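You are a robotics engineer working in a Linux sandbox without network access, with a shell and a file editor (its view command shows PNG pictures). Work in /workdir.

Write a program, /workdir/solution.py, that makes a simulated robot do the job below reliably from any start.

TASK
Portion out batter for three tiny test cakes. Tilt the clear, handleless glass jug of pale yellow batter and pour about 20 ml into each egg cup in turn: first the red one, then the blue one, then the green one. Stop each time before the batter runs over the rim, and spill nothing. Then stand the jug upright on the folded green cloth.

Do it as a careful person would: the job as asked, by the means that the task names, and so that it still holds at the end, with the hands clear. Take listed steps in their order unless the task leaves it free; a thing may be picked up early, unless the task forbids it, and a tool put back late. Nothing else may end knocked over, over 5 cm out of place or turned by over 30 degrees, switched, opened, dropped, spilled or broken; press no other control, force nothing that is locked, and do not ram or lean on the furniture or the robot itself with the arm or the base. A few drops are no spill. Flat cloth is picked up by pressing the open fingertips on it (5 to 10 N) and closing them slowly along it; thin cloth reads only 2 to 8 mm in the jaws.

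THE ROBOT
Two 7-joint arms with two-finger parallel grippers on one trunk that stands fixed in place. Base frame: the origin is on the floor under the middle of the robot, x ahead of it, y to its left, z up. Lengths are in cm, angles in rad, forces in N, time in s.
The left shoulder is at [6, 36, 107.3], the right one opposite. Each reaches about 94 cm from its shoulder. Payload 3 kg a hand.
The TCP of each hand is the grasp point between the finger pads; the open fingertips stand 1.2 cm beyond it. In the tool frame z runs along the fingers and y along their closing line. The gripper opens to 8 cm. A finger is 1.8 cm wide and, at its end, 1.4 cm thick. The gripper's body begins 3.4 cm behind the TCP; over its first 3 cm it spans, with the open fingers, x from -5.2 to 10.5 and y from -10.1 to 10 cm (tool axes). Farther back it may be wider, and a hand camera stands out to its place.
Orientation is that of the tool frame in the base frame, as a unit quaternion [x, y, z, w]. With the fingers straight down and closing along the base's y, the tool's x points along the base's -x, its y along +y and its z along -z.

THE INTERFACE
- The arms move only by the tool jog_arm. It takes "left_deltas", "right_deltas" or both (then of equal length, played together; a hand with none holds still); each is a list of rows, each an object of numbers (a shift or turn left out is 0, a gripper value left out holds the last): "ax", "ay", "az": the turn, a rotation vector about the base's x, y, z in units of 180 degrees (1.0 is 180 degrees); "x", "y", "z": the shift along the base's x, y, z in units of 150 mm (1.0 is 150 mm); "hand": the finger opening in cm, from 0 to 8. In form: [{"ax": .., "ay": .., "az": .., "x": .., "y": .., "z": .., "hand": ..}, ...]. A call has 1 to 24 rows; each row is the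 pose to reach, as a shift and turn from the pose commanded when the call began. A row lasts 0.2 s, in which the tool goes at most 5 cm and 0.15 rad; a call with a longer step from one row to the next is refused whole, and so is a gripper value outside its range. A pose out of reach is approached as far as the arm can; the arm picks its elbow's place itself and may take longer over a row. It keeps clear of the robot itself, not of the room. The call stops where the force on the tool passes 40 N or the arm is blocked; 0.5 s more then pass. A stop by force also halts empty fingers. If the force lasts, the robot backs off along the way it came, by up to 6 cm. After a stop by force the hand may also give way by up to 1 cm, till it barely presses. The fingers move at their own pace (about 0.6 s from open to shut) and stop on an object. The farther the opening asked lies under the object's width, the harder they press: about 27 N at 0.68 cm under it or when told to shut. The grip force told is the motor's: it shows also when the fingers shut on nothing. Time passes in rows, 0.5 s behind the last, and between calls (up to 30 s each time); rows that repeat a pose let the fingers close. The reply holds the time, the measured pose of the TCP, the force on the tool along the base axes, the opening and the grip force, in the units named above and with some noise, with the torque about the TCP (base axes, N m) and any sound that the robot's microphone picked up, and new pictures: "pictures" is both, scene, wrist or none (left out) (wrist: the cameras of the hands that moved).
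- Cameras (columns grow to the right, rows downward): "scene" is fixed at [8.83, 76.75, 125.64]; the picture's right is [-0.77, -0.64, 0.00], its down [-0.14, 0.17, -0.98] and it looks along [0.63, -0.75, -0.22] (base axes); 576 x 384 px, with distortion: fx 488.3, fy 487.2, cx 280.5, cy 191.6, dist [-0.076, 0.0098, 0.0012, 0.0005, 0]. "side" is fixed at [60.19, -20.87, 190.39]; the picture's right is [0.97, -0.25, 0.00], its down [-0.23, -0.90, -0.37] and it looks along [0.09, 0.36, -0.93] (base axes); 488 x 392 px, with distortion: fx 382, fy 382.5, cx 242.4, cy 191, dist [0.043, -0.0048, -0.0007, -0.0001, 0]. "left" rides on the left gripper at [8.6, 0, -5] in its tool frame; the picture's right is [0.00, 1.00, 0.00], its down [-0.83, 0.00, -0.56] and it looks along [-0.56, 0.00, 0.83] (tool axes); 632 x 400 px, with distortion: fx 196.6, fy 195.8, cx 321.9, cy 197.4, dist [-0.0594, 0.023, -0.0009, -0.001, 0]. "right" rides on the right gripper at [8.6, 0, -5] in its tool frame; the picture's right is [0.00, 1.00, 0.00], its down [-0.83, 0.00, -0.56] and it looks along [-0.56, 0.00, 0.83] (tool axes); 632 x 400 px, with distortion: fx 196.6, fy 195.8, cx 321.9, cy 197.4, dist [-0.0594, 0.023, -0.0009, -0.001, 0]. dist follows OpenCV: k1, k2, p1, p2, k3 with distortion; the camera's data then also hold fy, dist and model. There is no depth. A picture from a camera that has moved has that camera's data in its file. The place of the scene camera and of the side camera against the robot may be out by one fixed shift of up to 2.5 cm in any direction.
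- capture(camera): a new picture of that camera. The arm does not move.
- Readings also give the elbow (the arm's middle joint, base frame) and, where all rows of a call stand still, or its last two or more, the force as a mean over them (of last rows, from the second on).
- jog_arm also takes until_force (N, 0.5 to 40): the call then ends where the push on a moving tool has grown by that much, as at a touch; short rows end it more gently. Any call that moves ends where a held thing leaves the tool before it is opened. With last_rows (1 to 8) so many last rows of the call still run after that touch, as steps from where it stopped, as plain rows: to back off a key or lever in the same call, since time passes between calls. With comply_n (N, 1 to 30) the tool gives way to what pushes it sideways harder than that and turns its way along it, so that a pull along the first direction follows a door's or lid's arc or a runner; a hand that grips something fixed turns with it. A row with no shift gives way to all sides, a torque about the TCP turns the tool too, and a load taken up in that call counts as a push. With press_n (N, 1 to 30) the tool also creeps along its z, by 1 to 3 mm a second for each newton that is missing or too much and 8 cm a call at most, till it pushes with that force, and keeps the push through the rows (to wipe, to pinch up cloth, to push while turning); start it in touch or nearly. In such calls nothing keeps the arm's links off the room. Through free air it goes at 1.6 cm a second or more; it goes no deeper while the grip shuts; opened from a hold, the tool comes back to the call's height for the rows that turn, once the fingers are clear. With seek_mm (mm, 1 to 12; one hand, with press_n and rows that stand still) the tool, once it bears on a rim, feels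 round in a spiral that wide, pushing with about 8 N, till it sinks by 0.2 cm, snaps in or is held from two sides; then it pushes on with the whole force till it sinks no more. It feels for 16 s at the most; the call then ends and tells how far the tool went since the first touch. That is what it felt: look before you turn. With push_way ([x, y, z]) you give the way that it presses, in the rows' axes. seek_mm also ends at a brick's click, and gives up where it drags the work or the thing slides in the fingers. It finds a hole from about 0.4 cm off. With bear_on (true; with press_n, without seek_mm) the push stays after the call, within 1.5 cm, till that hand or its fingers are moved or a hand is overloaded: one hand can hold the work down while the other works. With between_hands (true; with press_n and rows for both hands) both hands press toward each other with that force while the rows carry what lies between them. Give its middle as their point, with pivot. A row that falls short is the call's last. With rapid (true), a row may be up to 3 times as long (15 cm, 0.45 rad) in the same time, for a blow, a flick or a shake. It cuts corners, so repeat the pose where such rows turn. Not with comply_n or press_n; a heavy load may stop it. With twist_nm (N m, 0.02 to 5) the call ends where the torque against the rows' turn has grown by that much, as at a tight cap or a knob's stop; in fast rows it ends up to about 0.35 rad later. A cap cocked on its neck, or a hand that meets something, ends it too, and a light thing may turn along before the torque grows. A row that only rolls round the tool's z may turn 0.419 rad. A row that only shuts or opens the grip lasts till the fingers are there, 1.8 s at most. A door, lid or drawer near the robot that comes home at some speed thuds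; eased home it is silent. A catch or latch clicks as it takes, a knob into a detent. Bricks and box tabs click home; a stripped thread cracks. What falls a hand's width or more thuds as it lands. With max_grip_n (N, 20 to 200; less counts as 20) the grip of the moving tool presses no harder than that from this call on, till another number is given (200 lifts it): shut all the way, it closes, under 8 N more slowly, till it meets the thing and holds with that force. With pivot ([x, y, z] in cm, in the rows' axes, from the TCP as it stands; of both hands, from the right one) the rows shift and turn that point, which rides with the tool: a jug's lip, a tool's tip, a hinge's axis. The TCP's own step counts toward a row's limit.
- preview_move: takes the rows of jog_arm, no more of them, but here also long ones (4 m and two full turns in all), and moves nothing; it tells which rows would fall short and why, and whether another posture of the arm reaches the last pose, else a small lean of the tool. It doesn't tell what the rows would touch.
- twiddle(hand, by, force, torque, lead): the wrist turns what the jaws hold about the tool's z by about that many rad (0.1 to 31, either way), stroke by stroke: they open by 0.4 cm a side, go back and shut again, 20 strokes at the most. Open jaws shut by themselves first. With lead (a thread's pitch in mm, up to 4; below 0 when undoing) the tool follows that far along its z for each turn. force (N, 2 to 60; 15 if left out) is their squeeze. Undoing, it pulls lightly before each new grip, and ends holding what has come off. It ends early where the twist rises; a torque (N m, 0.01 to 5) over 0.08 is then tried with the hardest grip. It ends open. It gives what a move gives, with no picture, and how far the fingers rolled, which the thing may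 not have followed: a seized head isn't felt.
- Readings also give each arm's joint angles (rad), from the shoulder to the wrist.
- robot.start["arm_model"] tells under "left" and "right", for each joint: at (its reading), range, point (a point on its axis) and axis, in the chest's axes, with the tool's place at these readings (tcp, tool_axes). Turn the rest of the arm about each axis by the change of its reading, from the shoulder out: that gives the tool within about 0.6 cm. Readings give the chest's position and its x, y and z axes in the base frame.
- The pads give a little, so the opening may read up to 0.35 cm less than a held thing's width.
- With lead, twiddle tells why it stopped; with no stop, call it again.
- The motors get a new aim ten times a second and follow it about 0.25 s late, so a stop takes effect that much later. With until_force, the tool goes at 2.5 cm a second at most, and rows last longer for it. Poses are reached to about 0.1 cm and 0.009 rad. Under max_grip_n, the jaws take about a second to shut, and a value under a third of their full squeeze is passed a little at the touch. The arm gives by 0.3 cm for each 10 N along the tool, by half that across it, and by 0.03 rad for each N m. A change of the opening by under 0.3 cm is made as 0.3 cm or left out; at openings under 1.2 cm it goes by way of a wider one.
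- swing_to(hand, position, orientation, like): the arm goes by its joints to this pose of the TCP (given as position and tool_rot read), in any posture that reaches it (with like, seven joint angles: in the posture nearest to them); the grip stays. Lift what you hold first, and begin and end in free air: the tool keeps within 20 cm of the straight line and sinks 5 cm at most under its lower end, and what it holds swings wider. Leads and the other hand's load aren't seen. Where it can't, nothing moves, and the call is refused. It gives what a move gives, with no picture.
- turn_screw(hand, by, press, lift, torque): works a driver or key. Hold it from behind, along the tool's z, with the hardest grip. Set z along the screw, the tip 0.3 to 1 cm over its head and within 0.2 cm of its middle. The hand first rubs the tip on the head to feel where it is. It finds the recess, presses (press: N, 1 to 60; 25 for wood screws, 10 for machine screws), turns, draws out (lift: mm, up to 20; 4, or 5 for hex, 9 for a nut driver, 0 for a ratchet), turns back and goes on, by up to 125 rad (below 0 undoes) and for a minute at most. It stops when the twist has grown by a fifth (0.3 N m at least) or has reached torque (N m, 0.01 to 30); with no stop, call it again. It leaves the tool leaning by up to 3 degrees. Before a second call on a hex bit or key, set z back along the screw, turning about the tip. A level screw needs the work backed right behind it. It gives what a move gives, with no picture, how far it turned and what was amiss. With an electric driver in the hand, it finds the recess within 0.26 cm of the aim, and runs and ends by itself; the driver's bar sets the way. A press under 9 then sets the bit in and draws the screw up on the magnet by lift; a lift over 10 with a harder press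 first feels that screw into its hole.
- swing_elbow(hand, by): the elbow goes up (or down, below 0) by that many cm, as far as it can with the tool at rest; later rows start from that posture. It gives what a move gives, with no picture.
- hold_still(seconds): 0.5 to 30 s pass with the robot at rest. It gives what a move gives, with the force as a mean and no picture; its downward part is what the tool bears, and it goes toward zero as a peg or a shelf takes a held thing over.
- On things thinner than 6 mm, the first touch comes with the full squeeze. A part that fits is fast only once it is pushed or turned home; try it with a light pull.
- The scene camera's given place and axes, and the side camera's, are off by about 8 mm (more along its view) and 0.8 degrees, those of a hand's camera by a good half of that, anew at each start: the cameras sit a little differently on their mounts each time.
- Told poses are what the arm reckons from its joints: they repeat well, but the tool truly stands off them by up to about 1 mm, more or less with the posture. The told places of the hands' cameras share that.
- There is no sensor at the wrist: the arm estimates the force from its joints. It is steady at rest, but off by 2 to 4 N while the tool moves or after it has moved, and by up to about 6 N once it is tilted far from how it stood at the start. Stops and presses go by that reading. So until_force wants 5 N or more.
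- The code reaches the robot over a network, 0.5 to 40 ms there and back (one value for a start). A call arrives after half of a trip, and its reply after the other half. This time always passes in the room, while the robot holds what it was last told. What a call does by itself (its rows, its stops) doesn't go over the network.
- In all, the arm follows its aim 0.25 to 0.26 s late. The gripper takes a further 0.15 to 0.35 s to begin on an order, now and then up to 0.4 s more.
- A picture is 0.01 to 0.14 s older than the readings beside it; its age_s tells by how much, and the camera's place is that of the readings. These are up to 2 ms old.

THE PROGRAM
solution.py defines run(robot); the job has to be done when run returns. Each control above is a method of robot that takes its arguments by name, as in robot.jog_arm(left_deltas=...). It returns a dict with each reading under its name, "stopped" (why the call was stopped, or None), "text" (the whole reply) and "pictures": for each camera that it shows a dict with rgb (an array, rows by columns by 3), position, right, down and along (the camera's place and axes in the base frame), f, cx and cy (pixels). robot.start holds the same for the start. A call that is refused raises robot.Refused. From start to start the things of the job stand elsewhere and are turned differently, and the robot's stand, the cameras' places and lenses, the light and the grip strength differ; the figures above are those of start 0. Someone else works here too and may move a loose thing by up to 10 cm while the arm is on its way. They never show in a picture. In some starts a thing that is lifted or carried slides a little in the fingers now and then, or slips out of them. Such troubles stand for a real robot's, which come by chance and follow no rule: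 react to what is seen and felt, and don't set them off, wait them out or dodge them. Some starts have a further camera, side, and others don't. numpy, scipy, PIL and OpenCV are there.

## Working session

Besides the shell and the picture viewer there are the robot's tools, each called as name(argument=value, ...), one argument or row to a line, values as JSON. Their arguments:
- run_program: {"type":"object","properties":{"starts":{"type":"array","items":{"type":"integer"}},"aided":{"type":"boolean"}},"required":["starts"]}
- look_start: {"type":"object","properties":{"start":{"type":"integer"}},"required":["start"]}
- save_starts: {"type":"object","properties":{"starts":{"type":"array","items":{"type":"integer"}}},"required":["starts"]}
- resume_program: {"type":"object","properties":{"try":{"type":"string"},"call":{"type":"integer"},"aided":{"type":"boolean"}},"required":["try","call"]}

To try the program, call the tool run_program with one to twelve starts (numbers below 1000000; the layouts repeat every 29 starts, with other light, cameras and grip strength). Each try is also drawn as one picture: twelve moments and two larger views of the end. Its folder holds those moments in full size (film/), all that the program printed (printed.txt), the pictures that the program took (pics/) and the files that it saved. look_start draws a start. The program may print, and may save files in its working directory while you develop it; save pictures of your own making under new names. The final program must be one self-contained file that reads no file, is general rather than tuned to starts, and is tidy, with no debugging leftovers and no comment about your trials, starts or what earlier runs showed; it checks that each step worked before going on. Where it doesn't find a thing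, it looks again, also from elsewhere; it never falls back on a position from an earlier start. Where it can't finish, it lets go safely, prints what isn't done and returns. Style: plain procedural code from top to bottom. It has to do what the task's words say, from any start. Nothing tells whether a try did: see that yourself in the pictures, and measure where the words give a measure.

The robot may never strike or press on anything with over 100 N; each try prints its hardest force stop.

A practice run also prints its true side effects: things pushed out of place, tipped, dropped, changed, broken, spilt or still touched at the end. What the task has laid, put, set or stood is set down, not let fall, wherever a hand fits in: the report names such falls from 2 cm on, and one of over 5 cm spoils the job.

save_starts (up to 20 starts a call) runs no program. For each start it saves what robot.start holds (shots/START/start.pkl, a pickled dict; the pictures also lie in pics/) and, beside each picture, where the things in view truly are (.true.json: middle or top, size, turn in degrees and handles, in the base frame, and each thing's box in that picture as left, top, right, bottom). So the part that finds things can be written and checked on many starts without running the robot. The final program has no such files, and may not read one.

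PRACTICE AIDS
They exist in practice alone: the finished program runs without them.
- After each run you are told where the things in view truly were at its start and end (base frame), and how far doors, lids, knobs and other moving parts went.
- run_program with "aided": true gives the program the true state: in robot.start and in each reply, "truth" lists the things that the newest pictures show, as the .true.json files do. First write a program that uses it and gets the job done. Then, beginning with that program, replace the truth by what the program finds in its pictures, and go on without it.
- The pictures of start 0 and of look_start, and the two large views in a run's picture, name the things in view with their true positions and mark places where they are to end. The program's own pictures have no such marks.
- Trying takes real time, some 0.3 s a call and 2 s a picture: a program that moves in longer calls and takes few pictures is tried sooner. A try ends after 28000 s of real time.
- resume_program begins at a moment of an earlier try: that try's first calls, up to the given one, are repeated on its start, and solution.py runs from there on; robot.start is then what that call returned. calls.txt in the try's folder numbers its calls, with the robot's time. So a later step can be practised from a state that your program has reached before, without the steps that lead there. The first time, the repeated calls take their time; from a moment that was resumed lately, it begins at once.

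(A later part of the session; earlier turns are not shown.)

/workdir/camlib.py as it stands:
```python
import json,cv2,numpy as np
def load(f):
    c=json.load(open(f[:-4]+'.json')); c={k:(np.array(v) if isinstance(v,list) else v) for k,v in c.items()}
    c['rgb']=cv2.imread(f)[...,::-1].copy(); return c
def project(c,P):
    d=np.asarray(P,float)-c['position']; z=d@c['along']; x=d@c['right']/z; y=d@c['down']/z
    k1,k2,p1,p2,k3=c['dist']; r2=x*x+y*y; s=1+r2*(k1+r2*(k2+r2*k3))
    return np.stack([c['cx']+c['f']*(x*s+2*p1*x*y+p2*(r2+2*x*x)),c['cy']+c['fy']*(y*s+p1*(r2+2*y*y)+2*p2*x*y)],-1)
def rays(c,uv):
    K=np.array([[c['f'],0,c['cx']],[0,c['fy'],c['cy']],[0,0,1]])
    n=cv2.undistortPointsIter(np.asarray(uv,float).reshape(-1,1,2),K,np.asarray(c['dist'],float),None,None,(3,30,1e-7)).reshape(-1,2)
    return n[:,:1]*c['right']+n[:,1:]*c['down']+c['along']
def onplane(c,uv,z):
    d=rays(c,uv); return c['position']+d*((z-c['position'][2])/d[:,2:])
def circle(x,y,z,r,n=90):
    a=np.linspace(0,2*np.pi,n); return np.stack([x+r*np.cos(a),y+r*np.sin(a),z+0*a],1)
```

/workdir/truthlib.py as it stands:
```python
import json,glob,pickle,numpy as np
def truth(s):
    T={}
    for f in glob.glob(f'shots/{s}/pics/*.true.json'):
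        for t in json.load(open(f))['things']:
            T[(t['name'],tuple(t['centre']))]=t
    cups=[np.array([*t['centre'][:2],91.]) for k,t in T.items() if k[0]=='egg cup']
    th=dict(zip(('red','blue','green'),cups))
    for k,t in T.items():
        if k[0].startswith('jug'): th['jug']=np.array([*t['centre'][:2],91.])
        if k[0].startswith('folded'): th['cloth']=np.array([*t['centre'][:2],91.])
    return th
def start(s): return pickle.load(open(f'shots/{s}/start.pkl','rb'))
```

```bash
cd /workdir; cat src/d_see.py
```

```text
# ---------------------------------------------------------------- seeing

def project(picture, points):
    """Pixel columns and rows of points; far outside the picture for those out of view."""
    offset = points - picture["position"]
    depth = np.maximum(offset @ picture["along"], 0.01)
    x, y = offset @ picture["right"] / depth, offset @ picture["down"] / depth
    k1, k2, p1, p2, k3 = picture["dist"]
    r2 = np.minimum(x * x + y * y, 5.0)
    scale = 1 + r2 * (k1 + r2 * (k2 + r2 * k3))
    column = picture["cx"] + picture["f"] * (x * scale + 2 * p1 * x * y + p2 * (r2 + 2 * x * x))
    row = picture["cy"] + picture["fy"] * (y * scale + 2 * p2 * x * y + p1 * (r2 + 2 * y * y))
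    return column.astype(np.float32), row.astype(np.float32)


def colours(picture, points):
    """Red, green and blue at a table of points; NaN outside the picture."""
    found = cv2.remap(picture["smooth"], *project(picture, points), cv2.INTER_LINEAR,
                      borderMode=cv2.BORDER_CONSTANT, borderValue=(np.nan,) * 3)
    return np.moveaxis(found, -1, 0)


def table_of(xs, ys, height):
    return np.dstack([*np.meshgrid(xs, ys), np.full((len(ys), len(xs)), height)])


def developed(picture, balance):
    smooth = cv2.GaussianBlur(np.float32(picture["rgb"] / balance), (0, 0), 0.6)
    return {**picture, "smooth": smooth}


def colour_cast(picture):
    """The balance under which the worktop is grey."""
    grid = table_of(np.arange(62, 92), np.arange(-38, 46), TOP)
    worktop = colours(developed(picture, 1.0), grid) + 3
    return np.nanmedian(worktop / worktop.mean(axis=0), axis=(1, 2))


def tint(picture, name, points):
    """How much the picture has a thing's colour at points: 1 on it, 0 on the worktop."""
    red, green, blue = colours(picture, points)
    light = red + green + blue + 40
    if name == "finger":
        return light / 400
    if name == "surface":
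        return (red + green - 1.4 * blue) / 200
    if name.startswith("batter"):
        return ((green if name == "batter in red" else red) - 0.9 * blue) / 90
    if name == "red":
        excess = (red - green - 1.3 * abs(green - blue)) / 0.18
    elif name == "blue":
        excess = (blue - np.maximum(red, 0.8 * green)) / 0.16
    elif name == "jug":
        excess = (np.minimum(red, green) - blue - 0.4 * abs(red - green)) / 0.085
        light = np.minimum(light, 420)      # glare pales the batter
    else:
        excess = (green - np.maximum(red, blue)) / 0.13
    return np.clip(excess / light, -0.4 if name == "jug" else 0, 1)


def fit_curve(picture, name, shape, values, reaches, pull=0.0):
    """Adjusts values until the curves shape(values) lie where the thing's colour ends.
    Returns them, and the share of the curves that lies on a clear edge."""
    values = np.array(values, float)
    for reach in reaches:
        curves = shape(values)
        points = np.vstack(curves)
        along = np.vstack([np.gradient(curve, axis=0) for curve in curves])
        out = np.cross(along, picture["position"] - points)
        out /= np.linalg.norm(out, axis=1, keepdims=True)
        pixel = np.linalg.norm(points - picture["position"], axis=1) / picture["f"]
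        offsets = np.linspace(-1, 1, 41) * np.maximum(reach, 2 * pixel)[:, None]
        probes = points[:, None] + offsets[..., None] * out[:, None]
        gap = (1.5 * pixel[:, None] * out)[:, None]
        drops = np.nan_to_num(tint(picture, name, probes - gap) - tint(picture, name, probes + gap))
        peaks = np.maximum(drops - 0.75 * drops.max(axis=1, keepdims=True), 0) + 1e-9
        peaks *= abs(np.arange(41) - drops.argmax(axis=1)[:, None]) <= 4 * pixel[:, None] / (
            offsets[:, 1:2] - offsets[:, :1])
        edges = points + out * (np.sum(peaks * offsets, axis=1) / peaks.sum(axis=1))[:, None]
        weights = np.clip(drops.max(axis=1) / 0.3, 0, 1)
        before = values

        def misses(trial):
            away = np.sum((np.vstack(shape(trial)) - edges) * out, axis=1) / pixel
            return np.r_[away * weights, 0.3 * (trial - before), pull * trial]

        values = least_squares(misses, values, loss="cauchy", max_nfev=15,
                               f_scale=max(0.6, reach / 4 / pixel.mean())).x
    clear = (abs(misses(values)[:len(points)]) < 1.5 * weights) & (weights > 0.5)
    return values, clear.mean()


def best_shift(picture, name, points, out, shifts):
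    """The shift that best lays points where the thing's colour ends in the directions out."""
    moved = points + shifts[:, None]
    drops = tint(picture, name, moved - out) - tint(picture, name, moved + out)
    return shifts[np.nansum(np.clip(drops, -0.4, 0.4), axis=1).argmax()]


def camera_mount(picture):
    """How a hand camera really sits against its told pose, judged by the white backs of the
    open fingers: a shift and a turn (degrees) in the tool frame, and how well they show."""
    view = {**picture, "position": CAMERA, **dict(zip(("right", "down", "along"), CAMERA_AXES))}
    edges = [np.linspace([0.9, *start], [0.9, *end], 12)[2:-2] for start, end in FINGER_EDGES]
    edges += [edge[::-1] * [1, -1, 1] for edge in edges]
    points = np.vstack(edges)
    out = np.vstack([np.cross(np.gradient(edge, axis=0), [1, 0, 0]) for edge in edges])
    out *= 0.17 / np.linalg.norm(out, axis=1, keepdims=True)
    shifts = np.mgrid[-1.6:1.7:0.2, -1:1.1:0.2, -1.6:1.7:0.2].reshape(3, -1).T
    guess = -best_shift(view, "finger", points, out, shifts)

    def shape(values):
        turned = turn(np.radians(values[3:]))
        return [(edge - CAMERA - values[:3]) @ turned + CAMERA for edge in edges]

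    return fit_curve(view, "finger", shape, [*guess, 0, 0, 0], (0.25, 0.15, 0.1, 0.1, 0.1),
                     pull=[0, 0, 0, 0.6, 0.6, 0.6])


def corrected(picture, mount):
    """The picture with its camera's true pose."""
    tool = np.array([picture["right"], picture["down"], picture["along"]]).T @ CAMERA_AXES
    axes = CAMERA_AXES @ turn(np.radians(mount[3:])).T @ tool.T
    return {**picture, "position": picture["position"] + tool @ mount[:3],
            **dict(zip(("right", "down", "along"), axes))}


def ring(foot, angles, height, radius):
    """Points round an upright axis."""
    x, y = radius * np.cos(np.radians(angles)), radius * np.sin(np.radians(angles))
    return foot + np.stack(np.broadcast_arrays(x, y, height), axis=-1)


def outline(picture, foot, low, high):
    """Silhouette of an upright cone between two (height, radius) rings: its far top edge,
    near bottom edge and two sides."""
    eye = picture["position"] - foot
    radius = low[1] + (high[1] - low[1]) * (eye[2] - low[0]) / (high[0] - low[0])
    side = np.degrees(np.arccos(np.clip(radius / np.hypot(*eye[:2]), 0, 0.98)))
    near, slope = bearing(eye), np.linspace(low, high, 8)
    return [ring(foot, near + np.linspace(side, 360 - side, 32), *high),
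            ring(foot, near + np.linspace(-side, side, 16), *low),
            ring(foot, near + side, *slope.T), ring(foot, near - side, *slope[::-1].T)]


def fit_cup(picture, name, guess, reaches=(1.2, 0.6, 0.3, 0.2)):
    """Foot of a cup near guess, and how well its outline shows."""
    def shape(values):
        swell = np.array([0, 0.25 * np.tanh(values[2])])    # blur widens or narrows what shows
        return outline(picture, np.r_[values[:2], TOP], CUP_FOOT + swell, CUP_RIM + swell)[:2]

    values, share = fit_curve(picture, name, shape, [*guess[:2], 0], reaches, pull=[0, 0, 1.5])
    return np.r_[values[:2], TOP], share


def fit_jug(picture, guess):
    """Foot of the jug near guess, the batter's level in it, and how well its outline shows."""
    def shape(values):
        heights = np.array([0.25, np.clip(values[2], 2, 10)])
        radii = JUG_INSIDE + JUG_TAPER * heights + 0.15 * (1 + np.tanh(values[3]))
        return outline(picture, np.r_[values[:2], guess[2]], *np.c_[heights, radii])

    values, share = fit_curve(picture, "jug", shape, [*guess[:2], 6.5, 0], (2, 1.2, 0.6, 0.3, 0.2),
                              pull=[0, 0, 0, 1.5])
    return np.r_[values[:2], guess[2]], values[2], share


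def fit_surface(picture, pose, level):
    """Where the batter's surface crosses the axis of the held jug, from the TCP in the jug's
    axes (up, right, ahead), and how well the surface's edge shows."""
    axes, angles = jug_axes(*pose[3:]), np.radians(np.arange(0, 360, 6))
    spokes = np.c_[-np.sin(angles), np.cos(angles)]
    spokes = np.c_[-spokes @ axes[2, 1:] / axes[2, 0], spokes]
    radii = JUG_INSIDE + JUG_TAPER * (level + JUG_INSIDE * spokes[:, :1])
    edge = pose[:3] + (radii * spokes) @ axes.T
    shifts = np.mgrid[-5.5:1.5:0.2, -0.2:0.3:0.2, -0.6:2:0.15].reshape(3, -1).T
    shifts += [level - GRIP_HEIGHT, 0, GRIP_DEPTH]
    guess = best_shift(picture, "surface", edge, 0.13 * spokes @ axes.T, shifts @ axes.T) @ axes
    return fit_curve(picture, "surface", lambda centre: [edge + axes @ centre], guess,
                     (0.25, 0.15, 0.1))


def fit_cloth(green, guess):
    """Middle of the square round the green points near guess, and how well its size agrees."""
    place, sides = guess[:2], (0, 0)
    for reach in (14, 11, 10):
        points = np.float32(green[np.linalg.norm(green - place, axis=1) < reach])
        if len(points) > 100:
            place, sides, _ = cv2.minAreaRect(points)
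    return np.r_[place, TOP], 1 - abs(np.array(sides) - CLOTH_SIDE).max() / 8


def find(picture, name, near=None):
    """Foot of a thing and how well it shows, or None. The picture is laid flat at half the
    thing's height; blobs of its colour and size are then tested against its shape."""
    base = TOP if near is None else near[2]
    height, size = {"jug": (5.0, 3.5), "cloth": (0.9, 5.5)}.get(name, (2.5, 2.0))
    grid = table_of(np.arange(45, 105, 0.5), np.arange(-55, 65, 0.5), base + height)
    mask = np.float32(tint(picture, name, grid) > 0.45)
    blobs = cv2.GaussianBlur(mask, (0, 0), 1.4 * size) - cv2.GaussianBlur(mask, (0, 0), 4 * size)
    if near is not None:
        blobs[np.linalg.norm(grid[..., :2] - near[:2], axis=2) > 14] = 0
    if name in CUPS or name == "jug" and near is None:     # what is out of reach is clutter
        blobs[np.linalg.norm(grid[..., :2] - RIGHT_SHOULDER, axis=2) > 99] = 0
    guesses = [] if near is None else [near]
    while blobs.max() > 0.2 and len(guesses) < 3:
        guesses.append(np.r_[grid.reshape(-1, 3)[blobs.argmax(), :2], base])
        blobs[np.linalg.norm(grid[..., :2] - guesses[-1][:2], axis=2) < 2.5 * size] = 0
    best = None
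    for guess in guesses:
        if name == "cloth":
            solid = cv2.morphologyEx(mask, cv2.MORPH_OPEN, np.ones((3, 3))) > 0
            place, share = fit_cloth(grid[solid][:, :2], guess)
        elif name == "jug":
            place, level, share = fit_jug(picture, guess)
            share *= 2.2 < level < 10
        else:
            place, share = fit_cup(picture, name, guess)
        away = np.linalg.norm(grid[..., :2] - place[:2], axis=2)
        share *= 1 - mask[abs(away - 2.6 * size) < 0.4 * size].mean()
        if share > 0.52 and (best is None or share > best[1]):
            best = place, share
    return best


def rough_level(picture, name, cup):
    """Height to which the batter stands on a cup's far inner wall; 0 while none shows.
    A low percentile round the wall leaves out the stream, splashes and highlights."""
    eye, heights = picture["position"], np.arange(0.6, CUP_HEIGHT, 0.03)
    wall = ring(cup, bearing(cup - eye) + np.linspace(-55, 55, 23)[:, None], heights,
                np.interp(heights, CUP_LEVELS, CUP_INSIDE))
    at_rim = eye + (wall - eye) * (TOP + CUP_HEIGHT - eye[2]) / (wall[..., 2:] - eye[2])
    at_rim = at_rim[..., :2] - cup[:2]
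    hidden = (np.linalg.norm(at_rim, axis=2) > 1.75) & (at_rim @ (eye - cup)[:2] > 0)
    red, green, blue = colours(picture, wall)
    pale, own, least = {"red": (green, red, 0.52), "blue": (red, blue, 0.9),
                        "green": (red, green, 0.8)}[name]
    shown = (~hidden).sum(axis=0) >= 9
    ratio = np.nanpercentile(np.where(hidden, np.nan, pale / (own + 10))[:, shown], 35, axis=0)
    blurred = np.arange(len(ratio)) < 20    # next to the near rim its colour bleeds in
    votes = np.cumsum(np.select([ratio > least, blurred], [1, 0], -1))
    return heights[shown][votes.argmax()] if votes.max() >= 4 else 0.0


def cup_volume(picture, name, cup):
    """How much batter a cup holds. High up, the level follows from how far the batter
    reaches from the near rim, which does not depend on knowing the cup's place exactly."""
    near = bearing(picture["position"] - cup)

    def shape(values):
        foot, level = np.r_[values[:2], TOP], values[2]
        return [ring(foot, near + np.linspace(115, 245, 30), level,
                     np.interp(level, CUP_LEVELS, CUP_INSIDE)),
                ring(foot, near + np.linspace(-45, 45, 24), CUP_HEIGHT, CUP_INSIDE[-1] - 0.02)]

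    level = rough_level(picture, name, cup)
    if level > 2.9:
        values, share = fit_curve(picture, "batter in " + name, shape,
                                  [*cup[:2], min(level, 4.0)], (0.5, 0.25, 0.15, 0.1))
        level = values[2] if share > 0.6 else level
    return np.interp(level, CUP_LEVELS, CUP_HOLDS)
```

```bash
cd /workdir; cat src/e_move.py src/f_job.py
```

```text
# ---------------------------------------------------------------- moving and looking
# rig holds the robot and all that is known: the last reading, the commanded poses, where
# the things are, which hand holds the jug and how far the jug has slid in it.

def measured_pose(reading, hand):
    axes = Rotation.from_quat(reading[hand + "_tool_rot"]).as_matrix()
    axes = axes @ turn([0, np.radians(GRIP_PITCH), 0])
    lean = np.cross(UP, axes[:, 0]) / np.sinc(np.arccos(min(axes[2, 0], 1)) / np.pi)
    heading = bearing(turn(-lean) @ axes[:, 2])
    return np.r_[reading[hand + "_position"], heading,
                 np.degrees([lean @ way(heading + 90), -lean @ way(heading)])]


def holds(rig, hand):
    return rig["hold"] is not None and rig["hold"][0] == hand


def other_hand(hand):
    return HANDS[1 - HANDS.index(hand)]


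def move(rig, hand, poses, stride=3.5, sweep=7.0, **options):
    """Takes a hand through poses in rows of at most stride cm and sweep degrees.
    Returns whether it got there; if not, it stays where it was stopped."""
    steps, last = [], rig["pose"][hand]
    for pose in poses:
        length = max(np.linalg.norm((pose - last)[:3]) / stride,
                     np.linalg.norm((pose - last)[3:]) / sweep)
        steps += list(np.linspace(last, pose, int(np.ceil(length)) + 1)[1:])
        last = pose
    for first in range(0, len(steps), 24):
        origin = rig["pose"][hand]
        rows = [dict(zip(("x", "y", "z", "ax", "ay", "az"), np.r_[
            (step - origin)[:3] / 15,
            turn_between(tool_axes(*origin[3:]), tool_axes(*step[3:])) / np.pi].tolist()))
            for step in steps[first:first + 24]]
        reading = rig["reading"] = rig["robot"].jog_arm(**{hand + "_deltas": rows}, **options)
        reached = measured_pose(reading, hand)
        cut_short = reading["stopped"] or "out of reach" in reading["text"]
        rig["pose"][hand] = reached if cut_short else steps[first + len(rows) - 1]
        if holds(rig, hand) and not in_jaws(reading[hand + "_width"]):
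            rig["hold"] = None
            raise Setback("the jug slipped out of the fingers")
        if cut_short or np.any(abs(reached - rig["pose"][hand]) > OFF_COURSE):
            return False
    return True


def go(rig, hand, poses, **options):
    if not move(rig, hand, poses, **options):
        raise Setback(f"the {hand} arm did not get to its pose")


def in_jaws(width):
    return 6.5 < width < 7.99


def travel(rig, hand, pose):
    """Up, across over whatever stands on the worktop, and gently down."""
    carrying = holds(rig, hand)
    lift = OVER_CUPS - rig["slide"][0] if carrying else OVER_JUG
    ends = np.array([rig["pose"][hand], pose])
    ends[:, 2] = np.maximum(ends[:, 2], TOP + GRIP_HEIGHT + lift)
    go(rig, hand, ends, **({"stride": 2.2, "sweep": 4.0} if carrying else {}))
    go(rig, hand, [pose], stride=1.0, until_force=15)


def swing(rig, hand, bend):
    """Swings an empty hand into the posture of a bend, at the first perch that allows it."""
    arm = rig["arms"][hand]
    for aside, rise in ((40, 0), (32, 0), (40, 8), (24, 8), (48, 4)):
        pose = perch(arm, bend, aside) + rise * LIFT
        try:
            rig["reading"] = rig["robot"].swing_to(
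                hand=hand, position=pose[:3].tolist(), like=posture(arm, pose, bend).tolist(),
                orientation=Rotation.from_matrix(tool_axes(*pose[3:])).as_quat().tolist())
        except rig["robot"].Refused:
            continue
        rig["pose"][hand] = measured_pose(rig["reading"], hand)
        if (np.all(abs(rig["pose"][hand] - pose) < OFF_COURSE)
                and rig["reading"][hand + "_joint angles"][4] * bend > 0):
            rig["pose"][hand], rig["bend"][hand] = pose, bend
            return
    raise GiveUp(f"the {hand} arm did not swing round")


def park(rig, hand, bend=None):
    """Takes a hand out of the way. There an empty one takes up the posture of that bend."""
    arm, old = rig["arms"][hand], rig["bend"].get(hand)
    if old:
        travel(rig, hand, perch(arm, old))
    bend = bend or old or 1
    joints = posture(arm, perch(arm, bend), bend)
    if not holds(rig, hand) and abs(joints - rig["reading"][hand + "_joint angles"]).max() > 0.5:
        swing(rig, hand, bend)
        travel(rig, hand, perch(arm, bend))


def set_jaws(rig, hand, opening):
    rig["reading"] = rig["robot"].jog_arm(**{hand + "_deltas": [{"hand": opening}] * 5})
    return rig["reading"][hand + "_width"]


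def snap(rig, hand, calibrate=False):
    """A picture from a hand's camera. Until the open fingers have shown clearly in one,
    it may also serve to find how the camera sits."""
    picture, camera = rig["robot"].capture(camera=hand)["pictures"][hand], rig["camera"][hand]
    picture = developed(picture, camera["balance"])
    if calibrate and camera["share"] < 0.9 and hand in rig["bend"] and not holds(rig, hand):
        mount, share = camera_mount(picture)
        if share > camera["share"]:
            camera.update(mount=mount, share=share)
    return corrected(picture, camera["mount"])


def look(rig, hand, name=None):
    """Looks for each thing near its last place, and notes the one asked for and those that
    have been moved or show better than before. Returns the picture, or None if the thing
    asked for is not in it."""
    picture, things, seen = snap(rig, hand, calibrate=True), rig["things"], name is None
    for other, last in things.items():
        found = not (other == "jug" and rig["hold"]) and find(picture, other, last)
        if found:
            distance = np.linalg.norm(found[0] - picture["position"])
            moved = apart(found[0], last) > 1 + distance / 30
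            if other == name or found[1] > 0.8 and (moved or distance < rig["seen from"][other]):
                things[other], rig["seen from"][other] = found[0], distance
                seen |= other == name
    return picture if seen else None


def unmoved(things, before, slack=1.5):
    return all(apart(things[name], before[name]) < slack for name in things)


def search(rig, names):
    """Finds things anywhere on the worktop: from where the empty hands stand and, failing
    that, from other viewpoints with the arms out of the way."""
    best = {}
    for aside in (None, 40, 22, 4):
        for hand in HANDS if aside == 40 else ():
            park(rig, hand, None if holds(rig, hand) else 1)
        for hand in [hand for hand in HANDS if not holds(rig, hand)]:
            if aside:
                travel(rig, hand, perch(rig["arms"][hand], 1, aside))
            picture = snap(rig, hand, calibrate=True)
            for name in names:
                found = find(picture, name)
                if found:
                    merit = found[1] - np.linalg.norm(found[0] - picture["position"]) / 150
                    if name not in best or merit > best[name][0]:
                        best[name] = merit, found[0]
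            if aside:
                park(rig, hand)
        if len(best) == len(names):
            for name in names:
                rig["things"][name], rig["seen from"][name] = best[name][1], 60.0
            return
    raise GiveUp("these cannot be found: " + ", ".join(set(names) - set(best)))


# ---------------------------------------------------------------- taking and leaving the jug

def take_jug(rig, hand, bend):
    """One attempt to pick the jug up. It ends early if the jug turns out to stand elsewhere."""
    things = rig["things"]
    park(rig, other_hand(hand))
    if rig["bend"].get(hand) != bend:
        park(rig, hand, bend)
    for _ in range(4):
        plan = plan_grip(rig["arms"][hand], bend, things["jug"], things)
        if plan is None:
            return
        heading, before = plan[1], dict(things)
        for back, rise in ((STAND_OFF + 4, OVER_JUG), (STAND_OFF, 0.0)):
            travel(rig, hand, grip_pose(things["jug"], heading, back, rise))
            picture = look(rig, hand, "jug")
            if picture is None:
                park(rig, hand)
                return search(rig, ["jug"])
            if not unmoved(things, before):
                break
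        else:
            rig["level"] = fit_jug(picture, things["jug"])[1]
            return close_in(rig, hand, bend, heading)


def close_in(rig, hand, bend, heading):
    """Slides the jaws round the jug until the palm nudges it, grips it and lifts it."""
    foot = rig["things"]["jug"]
    home = grip_pose(foot, heading, GRIP_DEPTH - NUDGE)
    away = grip_pose(foot, heading, STAND_OFF)
    go(rig, hand, [away], stride=1.0)
    if (move(rig, hand, [grip_pose(foot, heading, GRIP_DEPTH + 0.8)], stride=0.8)
            and move(rig, hand, [home], stride=0.25) and in_jaws(set_jaws(rig, hand, 0))):
        centre, share = fit_surface(snap(rig, hand), home, rig["level"])
        if share > 0.4 and centre[2] < GRIP_DEPTH + 0.5:
            rig.update({"hold": (hand, bend), "level": centre[0] + GRIP_HEIGHT, "firm": True,
                        "slide": np.array([0, 0, centre[2] - GRIP_DEPTH]), "next tilt": None})
            go(rig, hand, [home + OVER_CUPS * LIFT], stride=0.8)
            check_hold(rig)
            if not rig["firm"]:
                leave_jug(rig, foot, heading)
            return
    set_jaws(rig, hand, 8)
    go(rig, hand, [away], stride=1.0)


def seated(rig, pose):
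    """The pose that puts the jug, as it now sits in the fingers, where pose means it to be."""
    return pose - np.r_[jug_axes(*pose[3:]) @ rig["slide"], 0, 0, 0]


def check_hold(rig):
    """Notes how far the jug has slid in the fingers, and whether it is still fit to pour."""
    hand = rig["hold"][0]
    centre, share = fit_surface(snap(rig, hand), rig["pose"][hand], rig["level"])
    slide = centre - [rig["level"] - GRIP_HEIGHT, 0, GRIP_DEPTH]
    slide = np.array([min(slide[0], 0), 0, max(slide[2], 0)])   # only down, and off the palm
    if np.linalg.norm(slide - rig["slide"]) > 0.35:
        rig["slide"], rig["next tilt"] = slide, None
    rig["firm"] = share > 0.4 and rig["slide"][0] > -1.5 and rig["slide"][2] < 0.7


def leave_jug(rig, foot, heading):
    """Lowers the jug until it rests at foot, lets go and backs off. If it meets something
    early or nothing at all, or if something has been moved meanwhile, it is lifted again."""
    hand, before = rig["hold"][0], dict(rig["things"])
    rest = seated(rig, grip_pose(foot, heading))
    go(rig, hand, [rest + 6 * LIFT], stride=1.5)
    touch = np.inf
    for stride in (0.5, 0.2, 0.2, 0.2, 0.2):    # a true touch comes twice at the same height
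        if move(rig, hand, [rest - 0.9 * LIFT], stride=stride, until_force=7):
            break
        touch, earlier = rig["pose"][hand][2], touch
        if abs(touch - earlier) < 0.25:
            look(rig, other_hand(hand))
            if touch > rest[2] + 0.9 or not unmoved(rig["things"], before, 2.5):
                break
            set_jaws(rig, hand, 8)
            rig["hold"], rig["things"]["jug"], rig["seen from"]["jug"] = None, foot, 60.0
            back = np.r_[way(heading) * STAND_OFF, 0, 0, 0]
            return go(rig, hand, [rig["pose"][hand] - back], stride=0.8)
    go(rig, hand, [rest + OVER_CUPS * LIFT], stride=1.5)


def hover(rig, foot, heading, name=None):
    """Carries the jug over foot; then the free hand looks at what lies under it.
    Returns whether the thing asked for was seen."""
    hand = rig["hold"][0]
    other = other_hand(hand)
    park(rig, other, 1)
    travel(rig, hand, seated(rig, grip_pose(foot, heading, rise=OVER_CUPS)))
    arm = rig["arms"][other]
    travel(rig, other, perch(arm, 1, min(45 - arm["side"] * foot[1], 40)))
    check_hold(rig)
    return look(rig, other, name) is not None


def pass_jug(rig, takers):
    """One step toward having the jug freshly held by one of takers, which are (hand, bend)."""
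    arms, things = rig["arms"], rig["things"]
    if rig["hold"] is None:
        for choices in (takers, [(hand, bend) for hand in HANDS for bend in (-1, 1)]):
            plans = {hold: plan_grip(arms[hold[0]], hold[1], things["jug"], things)
                     for hold in choices}
            if any(plans.values()):
                return take_jug(rig, *max(filter(plans.get, plans), key=plans.get))
        raise GiveUp("neither hand can get at the jug")
    hand, bend = rig["hold"]
    spot = plan_spot(arms, rig["hold"], takers, things)
    if spot is None:
        raise GiveUp("there is no free place to set the jug down")
    heading, before = plan_grip(arms[hand], bend, spot, things)[1], dict(things)
    hover(rig, spot, heading)
    if unmoved(things, before):
        leave_jug(rig, spot, heading)


# ---------------------------------------------------------------- pouring

def pour(rig, name, style):
    """Tips the jug a little further whenever the batter comes too slowly, and tips it back
    just before the cup has its portion, or at once if the cup or the jug shifts."""
    robot, cup, width = rig["robot"], rig["things"][name], rig["reading"]["right_width"]

    def at(tilt):
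        return seated(rig, pour_pose(cup, style, tilt))

    def slid():
        return rig["reading"]["right_width"] > width + 0.06     # the jug widens upward

    first, limit = rig["next tilt"] or onset(rig["level"]) - 4.5, onset(rig["level"]) + 10
    tilt, tipped, times, volumes = first - 5, 0.0, [], []
    go(rig, "right", [at(angle) for angle in np.linspace(CARRY_TILT, tilt, 9)],
       stride=1.5, sweep=2.5)
    while tilt < limit and not slid():
        picture, now = snap(rig, "left"), rig["reading"]["clock"]
        place, share = fit_cup(picture, name, cup, (0.3, 0.2))
        volume = cup_volume(picture, name, cup)
        times.append(now)
        volumes.append(volume)
        rate = max(volume - np.interp(now - 1.5, times, volumes), 0) / 1.5
        if share < 0.3 or apart(place, cup) > 0.6 or volume + AFTER_FLOW + rate > PORTION:
            break
        slow, patience, step = (0.9, 1.8, 0.3) if volume < PORTION - 6 else (0.4, 2.4, 0.2)
        if volume == 0 or rate < slow and now - tipped > patience:
            tilt, tipped = max(tilt + step, first), now
            go(rig, "right", [at(tilt)], sweep=0.7)
        else:
            rig["reading"] = robot.hold_still(seconds=0.5)
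    go(rig, "right", [at(tilt - 7)], sweep=3.5)
    rig["next tilt"] = tilt - 1.2 if volumes and volumes[-1] > 0 and not slid() else None
    rig["reading"] = robot.hold_still(seconds=1.5)
    go(rig, "right", [at(angle) for angle in np.linspace(tilt - 10, CARRY_TILT, 8)],
       stride=1.5, sweep=3.0)
    if tilt >= limit:
        raise Setback(f"no more batter arrives in the {name} cup")


def fill_cup(rig, name):
    """One step toward the cup's portion. Returns whether the cup has it."""
    things = rig["things"]
    if rig["hold"] != POURER or not rig["firm"]:
        return pass_jug(rig, [POURER])
    tilt = max(onset(rig["level"]), rig["next tilt"] or 0)
    plan, before = plan_pour(rig["arms"], name, things, tilt), dict(things)
    if plan is None:
        raise GiveUp(f"the {name} cup is out of reach")
    style, watch = plan
    park(rig, "left", 1)
    travel(rig, "right", seated(rig, pour_pose(things[name], style, CARRY_TILT)))
    travel(rig, "left", watch)
    for _ in range(5):
        picture = look(rig, "left", name)
        if picture is None:
            park(rig, "left")
            return search(rig, [name])
        volume = cup_volume(picture, name, things[name])
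        gained, rig["poured"][name] = volume - rig["poured"][name], volume
        rig["level"] -= gained / (np.pi * (JUG_INSIDE + JUG_TAPER * rig["level"]) ** 2)
        if volume > SHORT:
            print(f"The {name} cup holds about {volume:.0f} ml.")
            return True
        check_hold(rig)
        if not rig["firm"] or not unmoved(things, before):
            return False
        pour(rig, name, style)
    raise GiveUp(f"the {name} cup does not fill")


# ---------------------------------------------------------------- the job

def stand_on_cloth(rig):
    """One step toward the jug's place on the cloth. Returns whether it stands there."""
    arms, things = rig["arms"], rig["things"]
    foot = things["cloth"] + UP * CLOTH_HEIGHT
    if rig["hold"] is None and apart(things["jug"], foot) < 2.5:
        return True
    plans = {(hand, bend): plan_grip(arms[hand], bend, foot, things)
             for hand in HANDS for bend in (-1, 1)}
    takers = [hold for hold in plans if plans[hold]]
    if not takers:
        raise GiveUp("the cloth is out of reach")
    if rig["hold"] not in takers:
        return pass_jug(rig, takers)
    hand, heading = rig["hold"][0], plans[rig["hold"]][1]
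    if not hover(rig, foot, heading, "cloth"):
        return search(rig, ["cloth"])
    if apart(things["cloth"], foot) < 3:
        foot = things["cloth"] + UP * CLOTH_HEIGHT
        leave_jug(rig, foot, heading)
    if rig["hold"] is None:
        travel(rig, hand, grip_pose(foot, heading, STAND_OFF + 4, OVER_JUG))
        if look(rig, hand, "jug") is None:
            search(rig, ["jug"])
    return False


def recover(rig):
    """After a setback: the jug is tipped back, the hands go up and away, and everything is
    looked for afresh."""
    if rig["hold"]:
        pose, rig["firm"] = rig["pose"][rig["hold"][0]], False
        lean = pose[4:] * CARRY_TILT / max(np.hypot(*pose[4:]), CARRY_TILT)
        go(rig, rig["hold"][0], [np.r_[pose[:4], lean] + 3 * LIFT], stride=1.5, sweep=3.0)
    for hand in HANDS:
        if hand in rig["bend"] and not holds(rig, hand):
            set_jaws(rig, hand, 8)
            pose = rig["pose"][hand]
            move(rig, hand, [pose + np.r_[UP - 4 * way(pose[3]), 0, 0, 0]], stride=1.0)
        park(rig, hand)
    search(rig, [name for name in rig["things"] if name != "jug" or rig["hold"] is None])


def persist(rig, step, *details):
    """Repeats a step until it reports its goal reached."""
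    setbacks = 0
    for _ in range(25):
        try:
            if step(rig, *details):
                return
        except Setback as setback:
            setbacks += 1
            if setbacks > 3:
                raise
            print(f"Trying again, because {setback}.")
            recover(rig)
    raise GiveUp("repeated attempts came to nothing")


def clear_away(rig):
    """Stands a jug that is still held back on the worktop and takes the hands away."""
    for _ in range(3):
        if rig["hold"]:
            pass_jug(rig, [rig["hold"]])
    for hand in HANDS:
        park(rig, hand)


def run(robot):
    rig = {"robot": robot, "reading": robot.start, "pose": {}, "bend": {},
           "arms": {hand: arm_model(robot.start, hand) for hand in HANDS},
           "camera": {hand: {"balance": colour_cast(robot.start["pictures"][hand]),
                             "mount": np.zeros(6), "share": 0.6} for hand in HANDS},
           "things": {}, "seen from": {}, "poured": dict.fromkeys(CUPS, 0.0),
           "hold": None, "slide": None, "firm": False, "level": None, "next tilt": None}
    left_to_do = [f"filling the {name} cup" for name in CUPS] + ["standing the jug on the cloth"]
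    try:
        search(rig, [*CUPS, "jug", "cloth"])
        for name in CUPS:
            persist(rig, fill_cup, name)
            left_to_do.pop(0)
        persist(rig, stand_on_cloth)
        print("The jug stands on the cloth.")
    except (GiveUp, robot.Refused) as trouble:
        print(f"Stopped, because {trouble}. Not done: {', '.join(left_to_do)}.")
    try:
        clear_away(rig)
    except (GiveUp, robot.Refused) as trouble:
        print(f"The hands could not be cleared, because {trouble}.")
```

```bash
cd /workdir; ls; cat seq.py; cat final_check.py; ls tries 2>/dev/null | tail -20
```

```text
base.py
build.sh
camlib.py
e1.py
e2.py
e3.py
e4.py
e5.py
edit.py
final_check.py
k1.py
kin.py
lay.py
lib.py
mont.py
mont2.py
mt.py
ov.py
pics
runlib.py
runs
seq.py
shots
solution.py
src
src_v1
src_v16
start0
study.py
study2.py
t1.py
t10.py
t11.py
t12.py
t13.py
t14.py
t15.py
t16.py
t17.py
t18.py
t19.py
t2.py
t20.py
t21.py
t22.py
t23.py
t24.py
t25.py
t26.py
t27.py
t28.py
t29.py
t3.py
t30.py
t31.py
t32.py
t33.py
t34.py
t35.py
t4.py
t5.py
t6.py
t7.py
t8.py
t9.py
truthlib.py
from lib import *
import sys,glob
def groups_of(d):
    fs=sorted(glob.glob(d+'/pics/*_left.png'),key=lambda f:int(f.split('/')[-1].split('_')[0]))
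    b=colour_cast(camlib.load(fs[0])); groups=[]
    for f in fs:
        p=np.array(json.load(open(f[:-4]+'.json'))['position'])
        if groups and np.linalg.norm(p-groups[-1][0])<0.5: groups[-1][1].append(f)
        else: groups.append((p,[f]))
    return b,dict(zip(CUPS,[g[1] for g in groups if len(g[1])>10][-3:]))
if __name__=='__main__':
  tiles=[]
  for arg in sys.argv[1:]:
    run,name,a,z=arg.split(':'); b,G=groups_of('runs/'+run); g=G[name]
    pic=load(g[0],b); mount=camera_mount(pic)[0]; cup=find(corrected(pic,mount),name)[0]
    print(arg,len(g),[round(float(cup_volume(corrected(load(f,b),mount),name,cup)),1) for f in g])
    for i in np.linspace(int(a),min(int(z),len(g)-1),21).round().astype(int):
        p=corrected(load(g[i],b),mount); u,v=project(p,np.array([cup+UP*4]))
        im=cv2.getRectSubPix(p['rgb'],(80,100),(float(u[0]),float(v[0])))
        tiles.append(label(cv2.resize(im,None,fx=2,fy=2,interpolation=cv2.INTER_CUBIC),f'{i} {cup_volume(p,name,cup):.1f}'))
  sheet(tiles,7)
# the last watching picture of each cup in unaided runs
from lib import *
import sys,glob
tiles=[]
for d in sorted(glob.glob(f'runs/{sys.argv[1]}_start*')):
    fs=sorted(glob.glob(d+'/pics/*_left.png'),key=lambda f:int(f.split('/')[-1].split('_')[0]))
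    b=colour_cast(camlib.load(fs[0])); groups=[]
    for f in fs:
        p=np.array(json.load(open(f[:-4]+'.json'))['position'])
        if groups and np.linalg.norm(p-groups[-1][0])<0.5: groups[-1][1].append(f)
        else: groups.append((p,[f]))
    groups=[g for g in groups if len(g[1])>10]
    if len(groups)!=3: print(d,'groups',[len(g[1]) for g in groups])
    for name,(p,g) in zip(CUPS,groups[-3:]):
        pic=load(g[-1],b); mount=camera_mount(pic)[0]; pic=corrected(pic,mount)
        cup=find(pic,name)
        if cup is None: print(d,name,'not found'); tiles.append(cv2.resize(pic['rgb'],(204,204))); continue
        v=cup_volume(pic,name,cup[0])
        tiles.append(label(around(pic,draw(pic,[],scale=2),cup[0]+UP*2,51,2),f'{d[-4:]} {name} {v:.1f}'))
sheet(tiles,6,'/workdir/pics/m2.png')
```

```bash
cd /workdir; ls runs | tail -30; python3 seq.py 022_start1006:red:0:30
```

```text
015_start24
015_start25
015_start3
015_start5
015_start7
015_start9
016_start0
016_start11
016_start15
016_start24
016_start3
016_start5
017_start0
017_start10
017_start22
017_start5
018_start12
018_start13
018_start14
018_start16
018_start17
018_start18
018_start19
018_start8
022_start1001
022_start1002
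022_start1003
022_start1004
022_start1005
022_start1006
022_start1006:red:0:30 42 [0.0, 0.0, 0.0, 0.0, 0.0, 0.0, 0.0, 0.0, 0.0, 0.0, 0.0, 0.0, 0.0, 0.0, 0.0, 0.0, 1.9, 2.5, 3.3, 3.6, 4.7, 5.1, 6.5, 6.7, 7.2, 7.8, 8.6, 9.1, 10.4, 10.7, 11.0, 12.4, 12.9, 13.9, 14.9, 15.0, 15.5, 15.8, 16.4, 16.6, 17.2, 18.2]
```

View /workdir/pics/m.png

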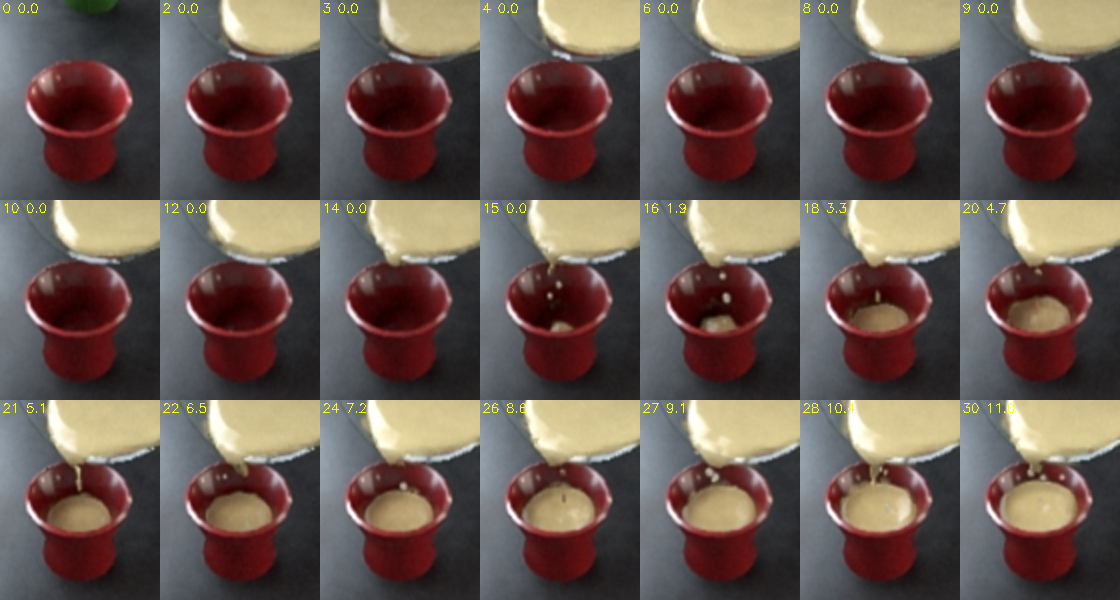

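```bash
cd /workdir; python3 seq.py 022_start1006:red:21:41; cp pics/m.png pics/m3.png; cat t35.py; cat lib.py; ls runs/022_start1006 runs/022_start1006/film; cat runs/022_start1006/printed.txt
```

```text
022_start1006:red:21:41 42 [0.0, 0.0, 0.0, 0.0, 0.0, 0.0, 0.0, 0.0, 0.0, 0.0, 0.0, 0.0, 0.0, 0.0, 0.0, 0.0, 1.9, 2.5, 3.3, 3.6, 4.7, 5.1, 6.5, 6.7, 7.2, 7.8, 8.6, 9.1, 10.4, 10.7, 11.0, 12.4, 12.9, 13.9, 14.9, 15.0, 15.5, 15.8, 16.4, 16.6, 17.2, 18.2]
# top-down maps of the worktop round the cups, merged from the late pictures
from seq import *
from multiprocessing import Pool
num=lambda f:int(f.split('/')[-1].split('_')[0])
def one(d):
    b,G=groups_of(d)
    if len(G)<3: return None
    cups={}
    for name,g in G.items():
        pic=load(g[0],b); mount=camera_mount(pic)[0]; cups[name]=find(corrected(pic,mount),name)[0]
    rs=sorted(glob.glob(d+'/pics/*_right.png'),key=num); br=colour_cast(camlib.load(rs[0])); mr=camera_mount(load(rs[2],br))[0]
    late=[f for f in sorted(glob.glob(d+'/pics/*.png'),key=num) if num(f)>=num(G['green'][-1])]
    pics=[corrected(load(f,b),mount) if 'left' in f else corrected(load(f,br),mr) for f in late]
    tiles=[]
    for name,c in cups.items():
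        cand=[]
        for p in pics:
            f=find(p,name,c)
            if f and apart(f[0],c)<1.5: cand.append((np.linalg.norm(p['position']-c),p,f[0]))
        cand.sort(key=lambda t:t[0]); t=np.zeros((140,140,3),np.uint8)
        if cand:
            dist,p,f=cand[0]; u,v=project(p,np.array([f+UP])); r=int(6*196/dist)+2
            t=label(cv2.resize(cv2.getRectSubPix(p['rgb'],(2*r,2*r),(float(u[0]),float(v[0]))),(140,140),interpolation=cv2.INTER_CUBIC),f'{d[5:8]}_{d[14:]} {cup_volume(p,name,f):.1f} d{dist:.0f}')
        tiles.append(t)
    return np.hstack(tiles)
if __name__=='__main__':
    with Pool(2) as P: res=P.map(one,[d for a in sys.argv[1:] for d in sorted(glob.glob(f'runs/{a}_start*'))])
    sheet([r for r in res if r is not None],3)
import time
exec(''.join(open(f'/workdir/src/{n}.py').read() for n in ('a_head','b_arm','c_plan','d_see')))
from truthlib import *
import camlib
def dev(p,b=None): return developed(p,colour_cast(p) if b is None else b)
def load(f,b=None): return dev(camlib.load(f),b)
_start=start
def start(s):
    st=_start(s); st['pictures']={k:dev(v) for k,v in st['pictures'].items()}; return st
np.set_printoptions(precision=2,suppress=True,linewidth=200)
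def draw(pic,curves,crop=None,scale=3,col=(255,0,255),im=None):
    if im is None: im=cv2.resize(pic['rgb'],None,fx=scale,fy=scale,interpolation=cv2.INTER_CUBIC)
    for c in curves:
        u,v=project(pic,np.array(c))
        for a,b in zip(u,v):
            if abs(a)<5000 and abs(b)<5000: cv2.circle(im,(int((a+.5)*scale),int((b+.5)*scale)),1,col,-1)
    return im
def around(pic,im,p,r,scale=3):
    u,v=project(pic,np.array([p])); return cv2.getRectSubPix(im,(2*r*scale,2*r*scale),(float(u[0]*scale),float(v[0]*scale)))
def sheet(tiles,cols,f='/workdir/pics/m.png'):
    tiles=list(tiles)
    while len(tiles)%cols: tiles.append(tiles[0]*0)
    cv2.imwrite(f,np.vstack([np.hstack(tiles[i:i+cols]) for i in range(0,len(tiles),cols)])[...,::-1])
def label(im,t): cv2.putText(im,t,(2,12),0,0.42,(255,255,0),1); return im
runs/022_start1006:
calls.txt
film
film.png
pics
printed.txt
solution.py

runs/022_start1006/film:
00_0s.png
01_23s.png
02_46s.png
03_68s.png
04_86s.png
05_108s.png
06_127s.png
07_152s.png
08_182s.png
09_227s.png
10_271s.png
11_315s.png
The red cup holds about 18 ml.
The blue cup holds about 18 ml.
The green cup holds about 19 ml.
The jug stands on the cloth.
```

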